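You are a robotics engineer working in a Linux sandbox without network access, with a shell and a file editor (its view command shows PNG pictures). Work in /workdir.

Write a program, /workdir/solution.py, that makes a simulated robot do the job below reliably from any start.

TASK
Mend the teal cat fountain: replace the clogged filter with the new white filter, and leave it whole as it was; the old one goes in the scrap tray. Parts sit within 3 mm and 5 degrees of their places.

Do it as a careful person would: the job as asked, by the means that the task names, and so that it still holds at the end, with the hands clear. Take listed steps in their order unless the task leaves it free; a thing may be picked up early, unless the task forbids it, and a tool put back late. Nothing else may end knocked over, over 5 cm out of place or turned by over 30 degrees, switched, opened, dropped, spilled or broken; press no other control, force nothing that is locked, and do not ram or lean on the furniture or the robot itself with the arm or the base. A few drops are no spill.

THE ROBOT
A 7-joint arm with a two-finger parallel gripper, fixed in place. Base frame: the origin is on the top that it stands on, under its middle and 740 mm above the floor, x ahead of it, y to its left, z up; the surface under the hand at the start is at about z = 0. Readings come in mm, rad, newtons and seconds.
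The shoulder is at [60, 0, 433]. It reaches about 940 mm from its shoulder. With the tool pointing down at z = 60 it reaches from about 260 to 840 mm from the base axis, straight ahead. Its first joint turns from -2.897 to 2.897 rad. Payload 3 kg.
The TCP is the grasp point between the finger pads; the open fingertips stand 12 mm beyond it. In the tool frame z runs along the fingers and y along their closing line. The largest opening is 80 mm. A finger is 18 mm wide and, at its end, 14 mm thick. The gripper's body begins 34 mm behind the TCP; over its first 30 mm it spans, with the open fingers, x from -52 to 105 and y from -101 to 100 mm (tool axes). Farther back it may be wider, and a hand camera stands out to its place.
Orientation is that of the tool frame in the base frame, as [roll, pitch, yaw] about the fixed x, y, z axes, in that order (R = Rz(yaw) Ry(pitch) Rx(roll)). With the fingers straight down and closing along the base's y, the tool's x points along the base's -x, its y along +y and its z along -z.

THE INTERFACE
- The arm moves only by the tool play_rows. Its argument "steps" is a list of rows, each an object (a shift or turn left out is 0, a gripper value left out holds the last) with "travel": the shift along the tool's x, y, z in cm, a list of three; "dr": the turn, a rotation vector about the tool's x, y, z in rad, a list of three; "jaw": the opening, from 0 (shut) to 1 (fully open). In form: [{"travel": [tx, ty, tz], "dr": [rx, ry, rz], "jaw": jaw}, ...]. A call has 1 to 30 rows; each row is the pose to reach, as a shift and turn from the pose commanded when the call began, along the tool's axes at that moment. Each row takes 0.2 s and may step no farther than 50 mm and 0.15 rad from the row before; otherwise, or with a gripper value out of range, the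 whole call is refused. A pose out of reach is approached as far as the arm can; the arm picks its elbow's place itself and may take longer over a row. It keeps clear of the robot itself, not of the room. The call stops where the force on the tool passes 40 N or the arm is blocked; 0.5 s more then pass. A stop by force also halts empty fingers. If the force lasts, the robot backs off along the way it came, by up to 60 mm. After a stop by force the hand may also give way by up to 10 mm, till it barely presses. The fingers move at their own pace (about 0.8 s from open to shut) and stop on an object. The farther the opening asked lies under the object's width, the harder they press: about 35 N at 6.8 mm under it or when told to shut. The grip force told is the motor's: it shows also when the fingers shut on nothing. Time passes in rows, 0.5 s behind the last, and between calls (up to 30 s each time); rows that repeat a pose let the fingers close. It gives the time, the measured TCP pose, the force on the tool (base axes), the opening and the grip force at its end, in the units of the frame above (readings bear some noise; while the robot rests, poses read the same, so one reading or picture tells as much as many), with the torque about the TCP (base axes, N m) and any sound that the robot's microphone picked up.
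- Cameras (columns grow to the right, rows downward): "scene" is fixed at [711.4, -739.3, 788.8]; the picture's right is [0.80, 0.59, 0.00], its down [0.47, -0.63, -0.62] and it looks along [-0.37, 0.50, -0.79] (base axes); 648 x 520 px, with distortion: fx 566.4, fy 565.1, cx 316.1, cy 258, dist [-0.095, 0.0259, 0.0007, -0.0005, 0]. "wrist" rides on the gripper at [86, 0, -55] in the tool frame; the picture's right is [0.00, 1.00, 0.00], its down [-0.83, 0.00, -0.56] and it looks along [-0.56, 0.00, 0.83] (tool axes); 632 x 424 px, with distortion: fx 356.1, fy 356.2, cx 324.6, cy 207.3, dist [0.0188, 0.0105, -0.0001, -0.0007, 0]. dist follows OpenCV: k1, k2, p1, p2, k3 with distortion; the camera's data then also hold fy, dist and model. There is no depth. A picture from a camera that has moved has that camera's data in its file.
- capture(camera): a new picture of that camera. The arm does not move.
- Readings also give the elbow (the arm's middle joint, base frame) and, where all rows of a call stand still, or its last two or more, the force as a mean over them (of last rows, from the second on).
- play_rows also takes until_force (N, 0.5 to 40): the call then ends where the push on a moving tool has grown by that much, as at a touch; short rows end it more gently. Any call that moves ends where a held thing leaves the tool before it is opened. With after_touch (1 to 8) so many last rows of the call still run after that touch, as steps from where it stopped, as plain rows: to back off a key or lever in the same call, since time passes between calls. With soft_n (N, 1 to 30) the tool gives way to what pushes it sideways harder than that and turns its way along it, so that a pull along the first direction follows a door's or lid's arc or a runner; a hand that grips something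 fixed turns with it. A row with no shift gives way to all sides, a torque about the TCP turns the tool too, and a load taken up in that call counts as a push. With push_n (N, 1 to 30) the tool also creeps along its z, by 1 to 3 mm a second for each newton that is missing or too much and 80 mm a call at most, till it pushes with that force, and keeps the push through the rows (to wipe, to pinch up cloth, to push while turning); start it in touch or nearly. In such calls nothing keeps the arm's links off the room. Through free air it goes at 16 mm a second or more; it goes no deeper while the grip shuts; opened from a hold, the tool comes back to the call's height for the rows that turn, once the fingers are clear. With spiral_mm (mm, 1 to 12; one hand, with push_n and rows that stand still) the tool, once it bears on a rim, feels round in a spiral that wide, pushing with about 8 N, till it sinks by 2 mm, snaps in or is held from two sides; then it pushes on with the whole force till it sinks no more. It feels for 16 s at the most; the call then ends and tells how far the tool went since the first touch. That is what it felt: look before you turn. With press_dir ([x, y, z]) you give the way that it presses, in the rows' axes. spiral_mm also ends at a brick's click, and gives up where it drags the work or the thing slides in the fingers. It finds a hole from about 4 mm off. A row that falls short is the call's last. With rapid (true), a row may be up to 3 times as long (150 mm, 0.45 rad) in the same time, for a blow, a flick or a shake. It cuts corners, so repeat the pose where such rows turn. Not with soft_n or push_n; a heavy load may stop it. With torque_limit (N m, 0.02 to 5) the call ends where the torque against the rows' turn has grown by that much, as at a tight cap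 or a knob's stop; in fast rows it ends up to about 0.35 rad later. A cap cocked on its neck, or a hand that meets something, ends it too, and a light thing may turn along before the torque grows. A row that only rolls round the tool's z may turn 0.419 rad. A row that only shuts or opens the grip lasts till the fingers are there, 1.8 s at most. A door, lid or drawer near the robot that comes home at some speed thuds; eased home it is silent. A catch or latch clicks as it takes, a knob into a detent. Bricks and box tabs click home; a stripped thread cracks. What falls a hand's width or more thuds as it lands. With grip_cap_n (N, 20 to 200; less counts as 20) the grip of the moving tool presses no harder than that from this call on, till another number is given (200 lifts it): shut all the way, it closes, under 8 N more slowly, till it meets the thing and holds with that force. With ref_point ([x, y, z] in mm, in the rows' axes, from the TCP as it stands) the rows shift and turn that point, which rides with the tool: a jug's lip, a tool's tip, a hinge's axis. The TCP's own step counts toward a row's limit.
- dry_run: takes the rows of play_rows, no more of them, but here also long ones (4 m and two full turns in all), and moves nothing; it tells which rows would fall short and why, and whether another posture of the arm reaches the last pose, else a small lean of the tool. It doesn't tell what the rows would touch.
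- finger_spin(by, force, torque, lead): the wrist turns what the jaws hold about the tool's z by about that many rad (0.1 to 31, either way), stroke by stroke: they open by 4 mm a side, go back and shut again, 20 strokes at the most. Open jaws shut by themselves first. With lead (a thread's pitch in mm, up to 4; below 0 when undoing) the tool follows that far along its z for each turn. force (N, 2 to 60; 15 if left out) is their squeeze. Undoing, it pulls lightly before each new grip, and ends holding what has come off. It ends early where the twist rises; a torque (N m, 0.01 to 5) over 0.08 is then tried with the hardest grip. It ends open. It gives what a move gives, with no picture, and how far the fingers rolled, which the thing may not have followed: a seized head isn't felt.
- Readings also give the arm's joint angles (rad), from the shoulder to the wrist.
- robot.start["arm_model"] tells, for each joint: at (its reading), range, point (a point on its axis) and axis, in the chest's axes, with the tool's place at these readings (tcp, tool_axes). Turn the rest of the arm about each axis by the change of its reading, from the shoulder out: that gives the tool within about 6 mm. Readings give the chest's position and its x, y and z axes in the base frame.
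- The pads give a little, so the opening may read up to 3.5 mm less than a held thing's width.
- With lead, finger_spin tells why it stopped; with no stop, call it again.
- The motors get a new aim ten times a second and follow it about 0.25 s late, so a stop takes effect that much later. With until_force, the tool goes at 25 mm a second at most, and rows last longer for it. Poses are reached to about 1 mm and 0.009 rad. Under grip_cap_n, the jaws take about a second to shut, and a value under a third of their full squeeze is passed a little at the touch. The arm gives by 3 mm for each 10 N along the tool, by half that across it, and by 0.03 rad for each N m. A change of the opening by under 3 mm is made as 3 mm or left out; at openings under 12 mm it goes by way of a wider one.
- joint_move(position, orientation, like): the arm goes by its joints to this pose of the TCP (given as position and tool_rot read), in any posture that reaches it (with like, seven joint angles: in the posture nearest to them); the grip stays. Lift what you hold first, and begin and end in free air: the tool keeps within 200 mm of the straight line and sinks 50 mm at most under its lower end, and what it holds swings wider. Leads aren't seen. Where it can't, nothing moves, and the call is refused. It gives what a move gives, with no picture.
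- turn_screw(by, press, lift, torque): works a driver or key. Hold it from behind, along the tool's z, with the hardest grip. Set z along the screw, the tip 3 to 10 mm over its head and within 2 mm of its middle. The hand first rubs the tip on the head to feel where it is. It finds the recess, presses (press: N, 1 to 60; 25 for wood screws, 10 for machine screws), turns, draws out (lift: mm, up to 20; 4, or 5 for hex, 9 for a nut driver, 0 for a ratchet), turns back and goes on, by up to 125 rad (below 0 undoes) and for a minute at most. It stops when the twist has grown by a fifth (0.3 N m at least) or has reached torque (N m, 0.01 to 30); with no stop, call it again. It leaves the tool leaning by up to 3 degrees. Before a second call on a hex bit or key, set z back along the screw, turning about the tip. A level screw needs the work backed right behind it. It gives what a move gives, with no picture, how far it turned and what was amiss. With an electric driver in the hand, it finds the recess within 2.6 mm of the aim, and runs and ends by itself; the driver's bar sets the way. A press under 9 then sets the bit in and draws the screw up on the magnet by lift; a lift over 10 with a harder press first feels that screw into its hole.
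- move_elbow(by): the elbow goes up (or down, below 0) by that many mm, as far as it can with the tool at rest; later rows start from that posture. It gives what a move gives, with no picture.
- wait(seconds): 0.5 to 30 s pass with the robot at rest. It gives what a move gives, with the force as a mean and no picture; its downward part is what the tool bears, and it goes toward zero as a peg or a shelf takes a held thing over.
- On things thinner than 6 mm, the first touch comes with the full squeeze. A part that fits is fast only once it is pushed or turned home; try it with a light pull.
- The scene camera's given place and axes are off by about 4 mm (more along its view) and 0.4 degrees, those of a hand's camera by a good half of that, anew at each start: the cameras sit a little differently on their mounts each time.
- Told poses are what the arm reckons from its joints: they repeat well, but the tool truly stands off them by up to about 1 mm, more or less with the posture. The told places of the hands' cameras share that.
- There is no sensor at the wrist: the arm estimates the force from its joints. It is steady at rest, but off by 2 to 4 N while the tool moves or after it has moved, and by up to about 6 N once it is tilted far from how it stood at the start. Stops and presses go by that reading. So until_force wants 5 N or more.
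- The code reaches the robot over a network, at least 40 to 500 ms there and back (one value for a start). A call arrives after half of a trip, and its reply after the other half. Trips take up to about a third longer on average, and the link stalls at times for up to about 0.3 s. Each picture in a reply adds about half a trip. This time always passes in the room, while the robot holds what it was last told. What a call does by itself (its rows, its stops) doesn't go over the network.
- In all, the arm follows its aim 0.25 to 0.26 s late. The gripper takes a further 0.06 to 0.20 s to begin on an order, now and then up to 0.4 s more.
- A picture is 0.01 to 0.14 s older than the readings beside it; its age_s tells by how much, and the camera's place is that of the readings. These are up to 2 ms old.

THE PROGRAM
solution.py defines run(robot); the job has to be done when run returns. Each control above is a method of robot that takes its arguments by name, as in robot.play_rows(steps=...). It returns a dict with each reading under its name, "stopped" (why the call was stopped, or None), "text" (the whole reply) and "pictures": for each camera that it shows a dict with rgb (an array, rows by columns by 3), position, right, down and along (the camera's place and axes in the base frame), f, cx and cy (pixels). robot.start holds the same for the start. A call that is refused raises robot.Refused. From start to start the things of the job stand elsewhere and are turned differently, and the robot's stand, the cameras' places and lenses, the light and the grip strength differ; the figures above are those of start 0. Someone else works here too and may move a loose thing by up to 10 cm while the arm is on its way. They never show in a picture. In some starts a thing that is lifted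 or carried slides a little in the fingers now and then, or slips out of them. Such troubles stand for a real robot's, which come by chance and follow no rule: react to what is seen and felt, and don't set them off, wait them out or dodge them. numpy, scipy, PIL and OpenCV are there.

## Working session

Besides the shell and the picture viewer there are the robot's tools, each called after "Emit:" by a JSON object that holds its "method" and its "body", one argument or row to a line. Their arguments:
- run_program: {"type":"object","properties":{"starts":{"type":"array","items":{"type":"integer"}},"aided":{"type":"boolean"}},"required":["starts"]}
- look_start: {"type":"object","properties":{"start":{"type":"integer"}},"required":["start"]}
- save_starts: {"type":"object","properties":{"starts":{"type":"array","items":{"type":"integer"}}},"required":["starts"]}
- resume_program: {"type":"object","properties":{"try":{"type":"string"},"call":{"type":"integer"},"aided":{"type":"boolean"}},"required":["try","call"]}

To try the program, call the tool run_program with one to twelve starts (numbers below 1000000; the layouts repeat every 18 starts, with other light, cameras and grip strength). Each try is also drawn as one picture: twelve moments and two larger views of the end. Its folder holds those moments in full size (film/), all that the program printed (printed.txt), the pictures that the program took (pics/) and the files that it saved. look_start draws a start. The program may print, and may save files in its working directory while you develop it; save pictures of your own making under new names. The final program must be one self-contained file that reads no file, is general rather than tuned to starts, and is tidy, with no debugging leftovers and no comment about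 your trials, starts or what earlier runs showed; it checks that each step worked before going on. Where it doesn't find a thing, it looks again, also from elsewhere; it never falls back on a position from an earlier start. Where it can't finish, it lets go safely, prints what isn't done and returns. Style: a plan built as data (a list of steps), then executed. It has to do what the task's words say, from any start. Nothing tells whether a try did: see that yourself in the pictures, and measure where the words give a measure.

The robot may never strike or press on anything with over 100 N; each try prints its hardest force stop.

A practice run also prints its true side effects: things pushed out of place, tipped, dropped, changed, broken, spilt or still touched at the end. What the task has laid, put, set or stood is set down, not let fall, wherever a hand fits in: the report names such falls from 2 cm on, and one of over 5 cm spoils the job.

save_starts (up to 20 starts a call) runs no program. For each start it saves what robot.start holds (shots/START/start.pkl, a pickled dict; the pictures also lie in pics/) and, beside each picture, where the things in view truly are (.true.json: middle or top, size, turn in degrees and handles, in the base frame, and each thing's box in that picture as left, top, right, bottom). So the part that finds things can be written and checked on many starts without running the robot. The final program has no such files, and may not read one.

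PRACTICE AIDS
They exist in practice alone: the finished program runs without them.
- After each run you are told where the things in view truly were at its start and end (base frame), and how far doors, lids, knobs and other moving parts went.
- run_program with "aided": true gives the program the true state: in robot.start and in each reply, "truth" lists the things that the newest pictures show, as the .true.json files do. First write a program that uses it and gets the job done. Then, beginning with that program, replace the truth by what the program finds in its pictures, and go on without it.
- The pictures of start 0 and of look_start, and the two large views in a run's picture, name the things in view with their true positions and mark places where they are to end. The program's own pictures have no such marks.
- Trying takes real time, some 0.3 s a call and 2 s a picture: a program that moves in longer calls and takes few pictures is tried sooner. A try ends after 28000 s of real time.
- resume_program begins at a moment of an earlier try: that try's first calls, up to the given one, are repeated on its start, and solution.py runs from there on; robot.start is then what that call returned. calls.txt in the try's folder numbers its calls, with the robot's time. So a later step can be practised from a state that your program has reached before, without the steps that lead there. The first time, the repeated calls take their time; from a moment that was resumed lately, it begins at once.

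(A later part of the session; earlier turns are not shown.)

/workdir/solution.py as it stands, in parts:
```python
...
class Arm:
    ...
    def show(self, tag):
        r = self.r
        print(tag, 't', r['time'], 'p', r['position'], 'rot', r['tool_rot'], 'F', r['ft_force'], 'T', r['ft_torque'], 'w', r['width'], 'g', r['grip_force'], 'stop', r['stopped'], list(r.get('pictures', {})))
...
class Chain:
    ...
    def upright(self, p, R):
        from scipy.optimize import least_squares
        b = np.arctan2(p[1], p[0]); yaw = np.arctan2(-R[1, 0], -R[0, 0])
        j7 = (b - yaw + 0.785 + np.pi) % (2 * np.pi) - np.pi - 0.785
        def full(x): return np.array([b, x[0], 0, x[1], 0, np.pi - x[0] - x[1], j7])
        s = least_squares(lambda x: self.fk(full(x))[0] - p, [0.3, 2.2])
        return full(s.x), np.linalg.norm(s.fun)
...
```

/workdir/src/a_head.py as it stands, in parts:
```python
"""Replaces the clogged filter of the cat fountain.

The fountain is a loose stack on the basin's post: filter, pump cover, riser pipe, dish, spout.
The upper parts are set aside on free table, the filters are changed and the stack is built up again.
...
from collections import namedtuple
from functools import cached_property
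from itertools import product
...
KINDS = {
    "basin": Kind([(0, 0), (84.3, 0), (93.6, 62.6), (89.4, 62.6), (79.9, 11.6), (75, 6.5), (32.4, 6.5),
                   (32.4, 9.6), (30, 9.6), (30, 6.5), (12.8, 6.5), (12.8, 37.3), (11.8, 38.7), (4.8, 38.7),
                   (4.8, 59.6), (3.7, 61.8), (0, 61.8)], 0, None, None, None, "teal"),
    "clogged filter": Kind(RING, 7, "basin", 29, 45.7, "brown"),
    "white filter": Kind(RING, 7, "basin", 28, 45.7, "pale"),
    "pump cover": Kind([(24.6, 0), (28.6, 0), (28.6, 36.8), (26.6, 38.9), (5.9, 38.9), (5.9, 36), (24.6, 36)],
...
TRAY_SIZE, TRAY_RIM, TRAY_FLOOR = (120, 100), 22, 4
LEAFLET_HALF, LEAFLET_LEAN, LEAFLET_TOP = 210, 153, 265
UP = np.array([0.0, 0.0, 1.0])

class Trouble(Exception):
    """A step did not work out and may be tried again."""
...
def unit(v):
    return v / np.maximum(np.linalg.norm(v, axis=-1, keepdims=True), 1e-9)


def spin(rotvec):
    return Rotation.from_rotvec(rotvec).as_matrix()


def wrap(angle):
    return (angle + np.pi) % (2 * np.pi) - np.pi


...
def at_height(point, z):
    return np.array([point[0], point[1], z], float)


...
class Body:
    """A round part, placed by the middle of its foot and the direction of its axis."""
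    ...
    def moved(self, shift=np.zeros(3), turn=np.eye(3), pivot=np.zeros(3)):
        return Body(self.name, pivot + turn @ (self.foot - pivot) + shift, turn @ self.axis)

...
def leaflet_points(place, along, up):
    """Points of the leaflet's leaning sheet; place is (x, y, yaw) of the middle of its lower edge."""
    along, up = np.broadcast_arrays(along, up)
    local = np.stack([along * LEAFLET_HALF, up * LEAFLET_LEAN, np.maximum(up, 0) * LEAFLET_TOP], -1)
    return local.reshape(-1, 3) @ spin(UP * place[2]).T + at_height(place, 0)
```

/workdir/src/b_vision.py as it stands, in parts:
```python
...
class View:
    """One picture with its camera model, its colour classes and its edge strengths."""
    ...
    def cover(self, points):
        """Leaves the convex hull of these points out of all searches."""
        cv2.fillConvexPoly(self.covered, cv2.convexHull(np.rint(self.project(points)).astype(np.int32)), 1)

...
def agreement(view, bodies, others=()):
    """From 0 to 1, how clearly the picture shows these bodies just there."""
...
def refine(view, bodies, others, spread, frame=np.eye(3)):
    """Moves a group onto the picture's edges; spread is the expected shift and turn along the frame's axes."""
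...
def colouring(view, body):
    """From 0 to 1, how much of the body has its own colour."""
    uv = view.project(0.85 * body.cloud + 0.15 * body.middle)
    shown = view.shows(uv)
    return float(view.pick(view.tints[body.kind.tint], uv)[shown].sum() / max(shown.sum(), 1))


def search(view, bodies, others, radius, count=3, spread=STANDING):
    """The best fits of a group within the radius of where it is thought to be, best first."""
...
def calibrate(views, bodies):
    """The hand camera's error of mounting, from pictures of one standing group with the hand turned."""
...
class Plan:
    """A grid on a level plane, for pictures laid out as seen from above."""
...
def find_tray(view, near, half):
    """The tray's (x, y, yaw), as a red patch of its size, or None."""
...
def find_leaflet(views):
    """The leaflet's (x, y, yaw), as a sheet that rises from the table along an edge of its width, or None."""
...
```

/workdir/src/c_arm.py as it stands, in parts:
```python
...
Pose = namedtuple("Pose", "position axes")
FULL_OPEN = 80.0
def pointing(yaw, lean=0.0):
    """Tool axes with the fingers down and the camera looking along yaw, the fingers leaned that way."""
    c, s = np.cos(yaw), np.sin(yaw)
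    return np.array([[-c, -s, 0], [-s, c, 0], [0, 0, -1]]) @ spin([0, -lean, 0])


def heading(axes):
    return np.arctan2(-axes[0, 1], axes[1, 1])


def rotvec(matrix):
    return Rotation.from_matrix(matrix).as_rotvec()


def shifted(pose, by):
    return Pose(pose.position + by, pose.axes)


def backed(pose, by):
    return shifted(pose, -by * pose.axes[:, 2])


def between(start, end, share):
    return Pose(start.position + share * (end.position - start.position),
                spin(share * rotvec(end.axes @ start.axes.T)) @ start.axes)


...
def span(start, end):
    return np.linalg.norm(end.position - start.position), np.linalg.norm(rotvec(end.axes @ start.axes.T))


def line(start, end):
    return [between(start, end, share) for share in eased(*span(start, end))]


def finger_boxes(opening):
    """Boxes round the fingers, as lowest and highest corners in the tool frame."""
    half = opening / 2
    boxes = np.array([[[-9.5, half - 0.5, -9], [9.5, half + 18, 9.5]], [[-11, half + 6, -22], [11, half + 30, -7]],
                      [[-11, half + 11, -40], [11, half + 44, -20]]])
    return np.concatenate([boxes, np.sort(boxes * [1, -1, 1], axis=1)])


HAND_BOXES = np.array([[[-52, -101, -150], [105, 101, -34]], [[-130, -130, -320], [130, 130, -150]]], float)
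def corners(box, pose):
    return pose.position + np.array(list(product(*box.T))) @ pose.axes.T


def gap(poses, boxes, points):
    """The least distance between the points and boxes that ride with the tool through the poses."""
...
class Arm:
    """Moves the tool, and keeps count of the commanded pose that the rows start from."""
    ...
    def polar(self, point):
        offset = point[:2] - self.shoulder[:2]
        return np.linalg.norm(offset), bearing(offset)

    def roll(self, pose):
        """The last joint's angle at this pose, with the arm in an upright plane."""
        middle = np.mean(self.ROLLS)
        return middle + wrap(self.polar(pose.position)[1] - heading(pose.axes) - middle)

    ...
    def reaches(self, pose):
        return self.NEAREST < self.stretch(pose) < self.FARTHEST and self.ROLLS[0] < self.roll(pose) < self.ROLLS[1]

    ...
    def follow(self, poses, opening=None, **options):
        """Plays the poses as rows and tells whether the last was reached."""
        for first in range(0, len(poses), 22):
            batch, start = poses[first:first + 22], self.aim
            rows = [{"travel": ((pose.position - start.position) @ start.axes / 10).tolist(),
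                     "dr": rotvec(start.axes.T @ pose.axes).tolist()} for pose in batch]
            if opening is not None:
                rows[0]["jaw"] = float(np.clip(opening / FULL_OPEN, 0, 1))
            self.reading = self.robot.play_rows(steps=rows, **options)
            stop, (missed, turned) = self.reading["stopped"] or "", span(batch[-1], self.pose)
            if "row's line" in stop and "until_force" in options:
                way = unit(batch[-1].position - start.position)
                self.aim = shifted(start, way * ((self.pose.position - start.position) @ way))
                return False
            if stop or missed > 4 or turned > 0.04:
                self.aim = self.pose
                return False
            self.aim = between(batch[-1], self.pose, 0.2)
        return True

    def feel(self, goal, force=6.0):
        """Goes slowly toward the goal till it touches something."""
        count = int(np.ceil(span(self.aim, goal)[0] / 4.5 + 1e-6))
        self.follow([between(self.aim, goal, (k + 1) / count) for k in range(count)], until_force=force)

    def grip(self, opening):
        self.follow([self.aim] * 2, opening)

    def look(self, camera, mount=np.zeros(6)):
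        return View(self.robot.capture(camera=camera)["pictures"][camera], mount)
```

```bash
cd /workdir && cat > src/d_bench.py <<'E'


# ---------------------------------------------------------------- what stands where

class Bench:
    """What has been seen of the table and the things on it."""

    def __init__(self, shoulder):
        self.fountain, self.loose = [], {}
        self.tray = self.leaflet = None
        self.plan = Plan(shoulder, 900, 6.0)
        self.bare = np.zeros(self.plan.points.shape[:2], bool)

    @property
    def bodies(self):
        return [*self.fountain, *self.loose.values()]

    @property
    def top(self):
        """The height of the fountain as it stands now."""
        return max(body.point(body.height)[2] for body in self.fountain)

    def body(self, name):
        return next((body for body in self.bodies if body.name == name), None)

    def mounted(self, name):
        return any(body.name == name for body in self.fountain)

    def remove(self, name):
        self.fountain = [body for body in self.fountain if body.name != name]
        self.loose.pop(name, None)

    def seat(self, name):
        """The part as it would sit in the fountain."""
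        return Body(name, at_height(self.body(KINDS[name].rests_on).foot, KINDS[name].seat))

    def in_tray(self, point):
        offset = (point - at_height(self.tray, 0)) @ spin(UP * self.tray[2])
        return bool(np.all(np.abs(offset[:2]) < np.array(TRAY_SIZE) / 2))

    def take_in(self, view):
        """Leaves the leaflet out of the view, and notes the bare table in it."""
        if self.leaflet is not None:
            view.cover(leaflet_points(self.leaflet, np.array([[-1], [1]]), np.array([0, 1])))
        self.bare |= self.plan.of("table", [view])
        return view

    def clouds(self, without=None):
        """Points on each of the things that the hand has to keep clear of."""
        clouds = [body.cloud for body in self.bodies if body.name != without]
        clouds.append(frame_points(PLATE_LOW, PLATE_HIGH))
        if self.tray is not None:
            half = np.array([*TRAY_SIZE, 0]) / 2
            rim = frame_points(-half, half + UP * TRAY_RIM)
            clouds.append(rim @ spin(UP * self.tray[2]).T + at_height(self.tray, 0))
        if self.leaflet is not None:
            clouds.append(leaflet_points(self.leaflet, np.linspace(-1, 1, 29)[:, None], np.linspace(0, 1, 21)))
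            wall = leaflet_points(self.leaflet, np.linspace(-1.3, 1.3, 21), 1.35)
            clouds.append(np.concatenate([wall * [1, 1, 0] + UP * z for z in range(0, 600, 30)]))
        return clouds

    def room(self):
        """For each cell of the plan, how far the bare table reaches around it."""
        bare = cv2.morphologyEx(self.bare.astype(np.uint8), cv2.MORPH_CLOSE, np.ones((3, 3), np.uint8))
        for cloud in self.clouds():
            cells = np.rint((cloud[:, :2] - self.plan.points[0, 0, :2]) / self.plan.cell).astype(np.int32)
            cv2.fillConvexPoly(bare, cv2.convexHull(cells), 0)
        return self.plan.cell * cv2.distanceTransform(bare, cv2.DIST_L2, 5)

    def block(self, point, radius):
        self.bare &= np.linalg.norm(self.plan.points - at_height(point, 0), axis=2) > radius


def frame_points(low, high):
    """Points round the upper edge of a box."""
    turn = np.array([[low[0], low[1]], [high[0], low[1]], [high[0], high[1]], [low[0], high[1]]])
    edge = np.linspace(turn, np.roll(turn, 1, 0), 20).reshape(-1, 2)
    return np.column_stack([edge, np.full(len(edge), high[2])])
E
cat > src/e_job.py <<'E'


# ---------------------------------------------------------------- the job

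HOVER = 50      # a part is looked at from this far before the grip
OVER = 25       # a held part passes this far over the fountain
SPARE = 24      # the fingers stand this much wider than the part that they come for
SEEN = 0.36     # the least agreement that counts as seeing a part


class Job:
    """The steps of the plan, and the looking and handling that they are made of."""

    def __init__(self, robot):
        self.arm = Arm(robot)
        self.bench = Bench(self.arm.shoulder)
        self.mount = np.zeros(6)
        self.yaw = heading(self.arm.aim.axes)
        self.held = None

    # -------- moving

    def boxes(self, opening=None):
        boxes = [HAND_BOXES, finger_boxes(self.arm.width if opening is None else opening)]
        if self.held:
            boxes.append([[self.held.cloud.min(0), self.held.cloud.max(0)]])
        return np.concatenate(boxes)

    def crowding(self, pose, opening, clouds):
        """A cost for how near the hand comes to things at this pose; infinite where it would touch."""
        boxes = np.concatenate([HAND_BOXES, finger_boxes(opening)])
        gaps = [gap([pose], boxes, cloud) for cloud in clouds] + [corners(HAND_BOXES[0], pose)[:, 2].min()]
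        return np.inf if min(gaps) < 1 else sum(max(0, 30 - one) ** 2 for one in gaps)

    def best_pose(self, place, opening, without=None):
        """Of the poses place(yaw, lean), the least leaned and least crowded one in reach, with its cost."""
        near = place(self.yaw, 0).position
        clouds = [c[np.linalg.norm(c[:, :2] - near[:2], axis=1) < 240] for c in self.bench.clouds(without)]
        for lean in (0, 0.1, 0.2, 0.3, 0.45, 0.6):
            best, least = None, np.inf
            for turn, signed in product(sorted(np.radians(range(-180, 180, 15)), key=abs), {lean, -lean}):
                pose = place(self.yaw + turn, signed)
                if 40 * abs(turn) < least and self.arm.reaches(pose):
                    cost = 40 * abs(turn) + self.crowding(pose, opening, clouds)
                    if cost < least:
                        best, least = pose, cost
            if best:
                return best, least + 5000 * lean
        return None, np.inf

    def move(self, poses, opening=None):
        arrived = self.arm.follow(poses, opening)
        self.check_grip()
        if not arrived:
            raise Trouble(f"the arm did not get there ({self.arm.reading['stopped'] or 'out of reach'})")

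    def travel(self, goal, opening=None):
        """Goes to the pose, as low as it can while well clear of everything."""
        if span(self.arm.aim, goal)[0] < 2 and span(self.arm.aim, goal)[1] < 0.02:
            return
        boxes, points = self.boxes(opening), np.concatenate(self.bench.clouds())
        for height in np.arange(max(self.arm.aim.position[2], goal.position[2]), 420, 15):
            route = self.arm.route(goal, height)
            if gap([pose for pose in route if pose.position[2] > height - 1], boxes, points) > 15:
                break
        self.move(route, opening)

    def overlook(self, point, height, yaw=None):
        """A pose in easy reach from which the hand camera looks down on the point."""
        distance, direction = self.arm.polar(point)
        place = self.arm.shoulder + np.clip(distance, 345, 740) * np.array([np.cos(direction), np.sin(direction), 0])
        return Pose(at_height(place, height), pointing(direction if yaw is None else yaw))

    # -------- looking

    def carried(self):
        """The held part where it is now."""
        pose = self.arm.pose
        return self.held.moved(pose.position, pose.axes)

    def glance(self, camera="wrist"):
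        view = self.arm.look(camera, self.mount * (camera == "wrist"))
        for box in finger_boxes(self.arm.width):
            view.cover(corners(box, self.arm.pose))
        return self.bench.take_in(view)

    def besides(self, *names):
        """The known bodies that may hide those named."""
        return [body for body in self.bench.bodies if body.name not in names] + ([self.carried()] if self.held else [])

    def spot_fountain(self, view, near, radius):
        group = [body.moved(at_height(near - self.bench.fountain[0].foot, 0)) for body in self.bench.fountain]
        fits = search(view, group, self.besides(*[body.name for body in group]), radius)
        if not fits or fits[0].score < SEEN:
            return False
        self.bench.fountain = [old.moved(at_height(new.foot - old.foot, 0))
                               for old, new in zip(self.bench.fountain, fits[0].bodies)]
        return True

    def spot_part(self, name, view, near, radius):
        for fit in search(view, [Body(name, at_height(near, 0))], self.besides(name), radius, 5):
            if fit.score > SEEN + 0.1 and colouring(view, fit.bodies[0]) > 0.55:
                self.bench.loose[name] = Body(name, at_height(fit.bodies[0].foot, 0))
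                return True
        return False

    def spot_tray(self, view, near, radius):
        tray = find_tray(view, near, radius + 80)
        if tray is not None:
            self.bench.tray = tray
        return tray is not None

    def hunt(self, what, spot, near, view=None):
        """Looks for a thing from here, then from higher up, then all over the table, till spot finds it."""
        if view and (spot(view, near, 20) or spot(view, near, 130)):
            return
        self.travel(self.overlook(near, 240))
        if spot(self.glance(), near, 250) or spot(self.glance("scene"), near, 700):
            return
        middle = self.arm.polar(near)[1]
        for distance, turn in ((400, 0), (400, -0.6), (680, -0.45), (680, 0), (680, 0.45), (400, 0.6)):
            point = at_height(self.arm.shoulder, 0) + spin(UP * (middle + turn))[:, 0] * distance
            if self.bench.bare[np.linalg.norm(self.bench.plan.points - point, axis=2) < 100].mean() > 0.4:
                self.travel(self.overlook(point, 330))
                if spot(self.glance(), point, 400) or spot(self.glance("scene"), point, 700):
                    return
        raise Trouble(f"the {what} was not found")

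    def find_fountain(self, view):
        """Finds the fountain anew and tells whether it still stands where it was."""
        before, pose = self.bench.fountain[0].foot, self.arm.aim
        self.hunt("fountain", self.spot_fountain, before, view)
        return self.arm.aim is pose and np.linalg.norm(self.bench.fountain[0].foot - before) < 15

    def find_part(self, name, view):
        """Finds the part anew and tells whether it still stands where it was."""
        if self.bench.mounted(name):
            return self.find_fountain(view)
        before, pose = self.bench.loose.pop(name).foot, self.arm.aim
        self.hunt(name, partial(self.spot_part, name), before, view)
        return self.arm.aim is pose and np.linalg.norm(self.bench.loose[name].foot - before) < 20

    def measure(self, body, view, radius=6):
        """The part's own fit near where it should be, free to tilt, or None."""
        fits = search(view, [body], self.besides(body.name), radius, 2, (4, 4, 3, 0.05, 0.05, 0.05))
        return fits[0].bodies[0] if fits and fits[0].score > SEEN else None

    def measure_held(self, view):
        """Notes how the part lies in the fingers now."""
        pose, part = self.arm.pose, self.carried()
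        steady = refine(view, [part], [], (2, 0.5, 0.4, 0.003, 0.003, 0.003), pose.axes)
        best = Fit(steady.bodies, steady.score + 0.08)
        for starts in ([(0, 0, 0)], product((-4, 0, 4), (0, 4, 8), (-0.24, -0.08, 0.08, 0.24))):
            for x, z, turn in starts:
                slid = part.moved(pose.axes @ [x, 0, z], spin(pose.axes[:, 1] * turn), pose.position)
                best = max(best, refine(view, [slid], [], (4, 0.5, 4, 0.01, 0.1, 0.01), pose.axes),
                           key=lambda fit: fit.score)
            if best.score > 0.52:
                break
        if best.score > SEEN:
            self.held = best.bodies[0].moved(-pose.position).moved(turn=pose.axes.T)

    # -------- handling

    def check_grip(self):
        if self.held and (abs(self.arm.width - self.held.kind.width) > 5 or "left" in (self.arm.reading["stopped"] or "")):
            part, self.held = self.carried(), None
            self.bench.loose[part.name] = Body(part.name, at_height(part.foot, 0))
            raise Trouble(f"the {part.name} slipped out of the fingers")

    def grip_pose(self, body):
        point = body.point(body.kind.grip)
        opening = min(body.kind.width + SPARE, FULL_OPEN)
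        pose, _ = self.best_pose(lambda yaw, lean: Pose(point, pointing(yaw, lean)), opening, body.name)
        if pose is None:
            raise Trouble(f"the hand cannot get at the {body.name}")
        return pose, opening

    def take(self, name):
        """Picks the part up and lifts it clear."""
        if self.held:
            return
        if self.bench.body(name) is None:
            self.hunt(name, partial(self.spot_part, name), self.bench.fountain[0].foot)
        for _ in range(4):
            pose, opening = self.grip_pose(self.bench.body(name))
            self.travel(backed(pose, HOVER), opening)
            view = self.glance()
            if self.find_part(name, view):
                break
        else:
            raise Trouble(f"the {name} does not stay put")
        mounted, body = self.bench.mounted(name), self.bench.body(name)
        if mounted:
            body = self.measure(body, view) or body
        pose = Pose(body.point(body.kind.grip), pose.axes)
        self.arm.feel(backed(pose, HOVER - 4), pose, opening)
        if span(self.arm.pose, pose)[0] > 3:
            self.move(line(self.arm.aim, backed(pose, HOVER)))
            raise Trouble(f"the fingers met something on their way to the {name}")
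        self.arm.grip(0)
        if abs(self.arm.width - body.kind.width) > 4:
            self.arm.grip(opening)
            self.move(line(self.arm.aim, backed(pose, HOVER)))
            raise Trouble(f"the fingers missed the {name}")
        pose = self.arm.pose
        held = body.moved(-pose.position).moved(turn=pose.axes.T)
        self.held = Body(name, held.foot * [1, 0, 1], held.axis * [1, 0, 1])
        self.bench.remove(name)
        lift = self.bench.top + OVER - body.foot[2] if mounted else 30
        self.move(line(self.arm.aim, shifted(self.arm.aim, UP * lift)))

    def held_lean(self):
        """The lean of the tool at which the held part is upright."""
        return np.arctan2(-self.held.axis[0], -self.held.axis[2])

    def standing(self, point, yaw, lean=0.0):
        """The tool's pose that stands the held part on the point."""
        axes = pointing(yaw, self.held_lean() + lean)
        part = self.held.moved(turn=axes)
        return Pose(point - at_height(part.foot, part.cloud[:, 2].min()), axes)

    def lower(self, goal):
        """Lowers the held part till it bears on something, and tells how far above the goal that is."""
        for force in (6, 9):
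            start = Pose(at_height(goal.position, self.arm.aim.position[2] - 1), goal.axes)
            self.arm.feel(start, shifted(goal, -5 * UP), force=force)
            self.check_grip()
            short = self.arm.pose.position[2] - goal.position[2]
            if short < 2:
                break
        return short

    def release(self):
        """Lets go, draws the hand back and gives the part where it was left."""
        part, self.held = self.carried(), None
        self.arm.grip(self.arm.width + 14)
        self.move(line(self.arm.aim, backed(self.arm.aim, HOVER)))
        return part

    def free_spot(self):
        """A place on the bare table, near the fountain, with room for the held part and the hand."""
        room, points = self.bench.room()[::3, ::3].ravel(), self.bench.plan.points[::3, ::3].reshape(-1, 3)
        reach = np.linalg.norm((points - self.arm.shoulder)[:, :2], axis=1)
        costs = (0.3 * np.maximum(self.held.radius + 50 + self.held.height - room, 0) ** 2
                 + 0.2 * np.maximum(np.abs(reach - 540) - 150, 0) ** 2
                 + np.linalg.norm(points - self.bench.fountain[0].foot, axis=1))
        costs[room < self.held.radius + 22] = np.inf
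        best, least = None, np.inf
        for i in np.argsort(costs)[:80]:
            if costs[i] >= least:
                break
            cost = costs[i] + self.best_pose(partial(self.standing, points[i]), self.held.kind.width + SPARE)[1]
            if cost < least:
                best, least = points[i], cost
        if best is None:
            raise Trouble(f"there is no room for the {self.held.name}")
        return best

    def hover(self, point, height):
        """Brings the held part to that height over the point, and looks at it and at what is below."""
        pose, _ = self.best_pose(partial(self.standing, point), self.held.kind.width + 14)
        if pose is None:
            raise Trouble(f"the hand cannot get the {self.held.name} there")
        lean = -rotvec(self.standing(point, heading(pose.axes)).axes.T @ pose.axes)[1]
        self.travel(shifted(pose, UP * (height - point[2])))
        view = self.glance()
        self.measure_held(view)
        return view, partial(self.standing, yaw=heading(pose.axes), lean=lean)

    # -------- steps

    def survey(self):
        """Finds the things from afar, then calibrates the hand camera over the fountain."""
        start = [View(self.arm.robot.start["pictures"][camera]) for camera in ("scene", "wrist")]
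        self.bench.leaflet = find_leaflet(start)
        scene, _ = [self.bench.take_in(view) for view in start]
        here = self.arm.aim
        self.move(line(here, Pose(at_height(here.position, max(here.position[2], 320)), here.axes)))
        middle = at_height(here.position, 0)
        self.bench.fountain = [Body(name, middle + UP * KINDS[name].seat) for name in WHOLE]
        if not self.spot_fountain(scene, middle, 800):
            self.hunt("fountain", self.spot_fountain, middle)
        for _ in range(4):
            self.travel(self.overlook(self.bench.fountain[0].foot, 185, self.yaw))
            views = [self.glance()]
            if self.find_fountain(views[0]):
                break
        direction = self.arm.polar(self.bench.fountain[0].foot)[1]
        for turn in (0.9, -0.9) if wrap(self.yaw - direction) > 0 else (-0.9, 0.9):
            self.travel(Pose(self.arm.aim.position, pointing(direction + turn)))
            views.append(self.glance())
        self.mount, self.bench.fountain = calibrate(views, self.bench.fountain)
        if min(agreement(view, self.bench.fountain) for view in views) < SEEN:
            self.mount = np.zeros(6)
            raise Trouble("the pictures of the fountain do not agree")
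        self.yaw, basin = direction, self.bench.fountain[0].foot
        for what, spot in (("tray", self.spot_tray), ("white filter", partial(self.spot_part, "white filter"))):
            if not any(spot(view, basin, 600) for view in (scene, *views)):
                self.hunt(what, spot, basin)

    def set_aside(self, name):
        """Stands the part on the bare table."""
        self.take(name)
        spot = self.free_spot()
        _, pose_for = self.hover(spot, 25)
        if self.lower(pose_for(spot)) > 5:
            self.bench.block(spot, 60)
            self.move(line(self.arm.aim, shifted(self.arm.aim, UP * HOVER)))
            raise Trouble(f"something is in the way of the {name}")
        self.bench.loose[name] = Body(name, at_height(self.release().foot, 0))
        self.find_part(name, self.glance())

    def scrap(self, name):
        """Stands the part in the scrap tray."""
        self.take(name)
        for _ in range(4):
            before = self.tray_spot()
            view, pose_for = self.hover(before, 70)
            pose = self.arm.aim
            self.hunt("tray", self.spot_tray, self.bench.tray, view)
            if self.arm.aim is pose and np.linalg.norm(self.tray_spot() - before) < 25:
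                break
        if self.lower(pose_for(self.tray_spot())) > 5:
            self.move(line(self.arm.aim, shifted(self.arm.aim, UP * HOVER)))
            raise Trouble("something is in the way in the tray")
        self.bench.loose[name] = part = Body(name, at_height(self.release().foot, TRAY_FLOOR))
        part = self.measure(part, self.glance(), 25)
        if part is None or not self.bench.in_tray(part.middle):
            raise Trouble(f"the {name} is not seen in the tray")

    def tray_spot(self):
        """The tray's middle, or a little nearer where that is hard to reach."""
        middle = at_height(self.bench.tray, TRAY_FLOOR)
        distance, direction = self.arm.polar(middle)
        return middle - np.clip(distance - 750, 0, 14) * spin(UP * direction)[:, 0]

    def fit(self, name):
        """Sets the part on its seat in the fountain."""
        self.take(name)
        for _ in range(4):
            if abs(self.held_lean()) > 0.07:
                self.set_aside(name)
                self.take(name)
            view, pose_for = self.hover(self.bench.seat(name).foot, self.bench.top + OVER)
            if self.find_fountain(view) and abs(self.held_lean()) <= 0.07:
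                break
        else:
            raise Trouble(f"the {name} could not be lined up")
        goal = pose_for(self.bench.seat(name).foot)
        short = self.lower(goal)
        if short > 2.5:
            self.arm.press()
            short = self.arm.pose.position[2] - goal.position[2]
        if short > 2.5:
            self.move(line(self.arm.aim, shifted(goal, UP * (self.bench.top + OVER - KINDS[name].seat))))
            raise Trouble(f"the {name} did not go home")
        self.release()
        view = self.glance()
        seat = self.bench.seat(name)
        part = self.measure(seat, view)
        if part is None or np.linalg.norm(part.middle - seat.middle) > 2.6 or part.tilt > 0.07:
            raise Trouble(f"the {name} does not sit right")
        self.bench.fountain.append(Body(name, at_height(part.middle, seat.foot[2])))

    def withdraw(self):
        self.travel(self.overlook(self.bench.fountain[0].foot, 260, self.yaw), FULL_OPEN)


WHOLE = ("basin", "clogged filter", "pump cover", "riser pipe", "dish", "spout")
Step = namedtuple("Step", "action parts")
PLAN = [
    Step(Job.survey, ()),
    Step(Job.set_aside, ("spout",)),
    Step(Job.set_aside, ("dish",)),
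    Step(Job.set_aside, ("riser pipe",)),
    Step(Job.set_aside, ("pump cover",)),
    Step(Job.scrap, ("clogged filter",)),
    Step(Job.fit, ("white filter",)),
    Step(Job.fit, ("pump cover",)),
    Step(Job.fit, ("riser pipe",)),
    Step(Job.fit, ("dish",)),
    Step(Job.fit, ("spout",)),
    Step(Job.withdraw, ()),
]


def run(robot):
    job = Job(robot)
    for step in PLAN:
        for _ in range(3):
            try:
                step.action(job, *step.parts)
                break
            except Trouble as trouble:
                print(f"{step.action.__name__} {step.parts}: {trouble}")
        else:
            print("gave up")
            return
E
python - <<'E'
import re
s=open('/workdir/src/a_head.py').read()
s=s.replace("from functools import cached_property","from functools import cached_property, partial")
s=s.replace("UP = np.array([0.0, 0.0, 1.0])","PLATE_LOW, PLATE_HIGH = (-220, -160, 0), (135, 225, 100)\nUP = np.array([0.0, 0.0, 1.0])")
open('/workdir/src/a_head.py','w').write(s)
s=open('/workdir/src/c_arm.py').read()
a=s.index("    def feel("); b=s.index("    def grip(")
s=s[:a]+'''    def feel(self, start, goal, opening=None, force=6.0):
        """Goes slowly to the start and on toward the goal, till it touches something."""
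        poses = []
        for here, there in ((self.aim, start), (start, goal)):
            length, turn = span(here, there)
            count = int(np.ceil(max(length / 4.8, turn / 0.03, 0.1)))
            poses += [between(here, there, (k + 1) / count) for k in range(count)]
        self.follow(poses, opening, until_force=force)

    def press(self):
        """Presses down lightly, feeling round for the way in."""
        self.reading = self.robot.play_rows(steps=[{}] * 3, push_n=9, spiral_mm=3, soft_n=3)
        self.aim = self.pose

'''+s[b:]
s=s.replace('''                way = unit(batch[-1].position - start.position)
                self.aim = shifted(start, way * ((self.pose.position - start.position) @ way))
''','''                way = unit(batch[-1].position - [start, *batch][-2].position)
                self.aim = shifted(batch[-1], way * ((self.pose.position - batch[-1].position) @ way))
''')
s=s.replace("press(self):","press(self):").replace(", soft_n=3)",")")
open('/workdir/src/c_arm.py','w').write(s)
E
cat > dev/wrap.py <<'E'


# ======== development wrapper (not part of the final program)
import pickle as _pk, time as _tm, traceback as _tb
np.set_printoptions(precision=1, suppress=True, linewidth=200)
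class _Rec:
    def __init__(s, robot):
        s.r, s.start, s.Refused, s.log, s.n = robot, robot.start, robot.Refused, [('start', {}, robot.start)], 0
    def __getattr__(s, name):
        def call(**kw):
            out = getattr(s.r, name)(**kw); s.n += 1
            s.log.append((name, kw, out))
            if name == 'capture': print('  #%d pic %s' % (s.n, kw['camera']))
            elif 'position' in out:
                print('  #%d t%.0f %s n%d %s p %s rot %s q %s F %s w %s %s' % (s.n, out['time'], '' if name == 'play_rows' else name, len(kw.get('steps', [])), {k: v for k, v in kw.items() if k not in ('steps', 'position', 'orientation', 'like')} or '', out['position'], np.round(out['tool_rot'], 2).tolist(), np.array(out['joint angles']), np.array(out['ft_force']), out['width'], (out['stopped'] or '')[:200].replace("the force on the tool changed by as much as was asked; the commanded pose now lies on the row's line, as far along as the tool got", 'touch')), {k: v for k, v in out.items() if k not in s.start and k not in ('truth',) and 'mean' not in k} or '')
            return out
        return call
def _trace(cls, name, show):
    f = getattr(cls, name) if cls else globals()[name]
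    def g(*a, **k):
        t = _tm.process_time(); out = f(*a, **k)
        print('   ', name, show(a, out), '%.1fs' % (_tm.process_time() - t)); return out
    setattr(cls, name, g) if cls else globals().__setitem__(name, g)
_b = lambda b: '%s %s tilt %.1f' % (b.name, b.foot, np.degrees(b.tilt))
_trace(None, 'search', lambda a, o: 'r%d ' % a[3] + (_b(o[0].bodies[0]) + ' col %.2f ' % colouring(a[0], o[0].bodies[0]) if o else a[1][0].name) + str([round(f.score, 2) for f in o]))
_trace(None, 'calibrate', lambda a, o: '%s %s' % (o[0][:3], np.degrees(o[0][3:]) * 10))
_trace(None, 'find_tray', lambda a, o: o)
_trace(None, 'find_leaflet', lambda a, o: o)
_trace(Job, 'measure_held', lambda a, o: 'HELD %s %s lean %.1f agree %.2f' % (a[0].held.name, a[0].held.foot, np.degrees(a[0].held_lean()), agreement(a[1], [a[0].carried()])))
_trace(Job, 'free_spot', lambda a, o: o)
_trace(Job, 'lower', lambda a, o: 'short %.1f' % o)
_run = run
def run(robot):
    rec = _Rec(robot)
    try: _run(rec)
    except Exception: print(_tb.format_exc())
    finally:
        if not getattr(robot, 'offline', False): _pk.dump(rec.log, open('log.pkl', 'wb'))
E
cat > build.sh <<'E'
#!/bin/sh
cd /workdir; cat src/*.py > solution.py; [ "$1" = final ] || cat dev/wrap.py ${2:+dev/$2} >> solution.py; python -c "compile(open('solution.py').read(),'s','exec')"; wc -l solution.py
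E
chmod +x build.sh; ./build.sh
```

```text
1157 solution.py
```

Emit:
{"method": "run_program", "body": {
  "starts": [5]
}}

```text
start 5: the program ran to its end; ended at 238 s after 126 calls; force stops 0; side effects: none; picture: runs/010_start5/film.png
truly, at the start (base frame, mm): cat fountain basin middle [423.0, 129.0, 32.0], turned -3.0 degrees; white filter middle [631.0, 78.0, 16.0], turned -102.0 degrees; drinking dish middle [423.0, 129.0, 85.0], turned -3.0 degrees; pump cover middle [423.0, 129.0, 27.0], turned -3.0 degrees; riser pipe middle [423.0, 129.0, 78.0], turned -3.0 degrees; fountain spout middle [423.0, 129.0, 109.0], turned -3.0 degrees; scrap top [776.0, 119.0, 4.0], turned 26.0 degrees; leaflet middle [426.0, 373.0, 133.0], turned 2.0 degrees; scrap tray middle [776.0, 119.0, 11.0], turned 26.0 degrees
truly, at the end (base frame, mm): cat fountain basin middle [422.0, 129.0, 32.0], turned -3.0 degrees; drinking dish middle [422.0, 128.0, 85.0], turned -4.0 degrees; pump cover middle [422.0, 129.0, 27.0], turned 12.0 degrees; fountain spout middle [422.0, 129.0, 109.0], turned -3.0 degrees; clogged filter middle [774.0, 120.0, 20.0], turned -49.0 degrees; scrap top [776.0, 119.0, 4.0], turned 26.0 degrees; leaflet middle [426.0, 373.0, 133.0], turned 2.0 degrees; scrap tray middle [776.0, 119.0, 11.0], turned 26.0 degrees
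n about the tool's z of": [2.967, -4.538]}
  #114 pic wrist
    search r6 dish [421.9 128.   74.8] tilt 0.0 col 1.00 [0.77, 0.49] 0.1s
  #115 t221  n14  p [474.5, -89.9, 63.8] rot [3.14, 0.0, -2.8] q [-0.3  0.6  0.   2.5 -0.3  0.  -0.3] F [-1.7  1.6 -0.8] w 55.2  {"joints allow a turn about the tool's z of": [3.491, -4.014]}
  #116 pic wrist
    search r20 spout [474.8 -89.8   0.2] tilt 0.0 col 1.00 [0.84, 0.84, 0.84, 0.84, 0.84] 0.2s
  #117 t224  n11 {'until_force': 6.0} p [475.1, -90.0, 13.2] rot [3.14, 0.0, -2.8] q [-0.3  0.8 -0.   2.4 -0.3 -0.1 -0.3] F [-1.9 -0.2 -0.2] w 55.2  {"joints allow a turn about the tool's z of": [3.665, -4.014]}
  #118 t226  n2  p [475.1, -90.0, 13.3] rot [3.14, 0.0, -2.8] q [-0.3  0.8 -0.   2.4 -0.3 -0.1 -0.3] F [-1.9 -0.2 -0.3] w 30.9  {"joints allow a turn about the tool's z of": [3.665, -4.014]}
  #119 t227  n3  p [475.1, -89.7, 43.6] rot [3.14, 0.0, -2.8] q [-0.3  0.7  0.   2.5 -0.3 -0.  -0.3] F [-1.4  1.  -1.5] w 30.9  {"joints allow a turn about the tool's z of": [3.491, -4.014]}
  #120 t230  n15  p [422.0, 128.4, 146.9] rot [3.14, 0.0, -2.8] q [ 0.1  0.2  0.2  2.7 -0.3  0.2  0.2] F [-1.  -0.6  0. ] w 30.9  {"joints allow a turn about the tool's z of": [2.967, -4.538]}
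  #121 pic wrist
    measure_held HELD spout [ 0.7 -0.  13.1] lean 0.4 agree 0.63 0.0s
    search r20 basin [422.1 128.4   0.2] tilt 0.0 col 0.21 [0.72, 0.7, 0.34] 0.4s
  #122 t234  n10 {'until_force': 6} p [422.3, 128.3, 110.1] rot [3.14, 0.0, -2.8] q [ 0.2  0.4  0.1  2.7 -0.3  0.1  0.3] F [-3.4  0.2 -0.8] w 30.9 stopped in row 10: touch {"joints allow a turn about the tool's z of": [2.967, -4.538], 'heard': 'snap', 'stopped in row 10': "the force on the tool changed by as much as was asked; the commanded pose now lies on the row's line, as far along as the tool got"}
    lower short 0.1 0.0s
  #123 t235  n2  p [422.4, 128.6, 111.3] rot [-3.14, 0.01, -2.8] q [ 0.2  0.4  0.   2.7 -0.3  0.1  0.3] F [-2.5  1.4 -0.8] w 45.0  {"joints allow a turn about the tool's z of": [2.967, -4.538]}
  #124 t236  n3  p [422.4, 128.2, 160.7] rot [-3.14, 0.01, -2.8] q [ 0.1  0.2  0.2  2.8 -0.2  0.2  0.2] F [ 0.5  0.1 -0.5] w 45.0  {"joints allow a turn about the tool's z of": [2.967, -4.538]}
  #125 pic wrist
    search r6 spout [422.1 128.6  96.3] tilt 0.8 col 1.00 [0.75, 0.74] 0.1s
  #126 t238  n7  p [422.5, 128.2, 260.6] rot [3.14, 0.0, -2.8] q [ 0.  -0.2  0.3  2.8  0.1  0.5 -0.1] F [-1.9  0.6 -1.9] w 80.1  {"joints allow a turn about the tool's z of": [2.269, -3.665]}
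```

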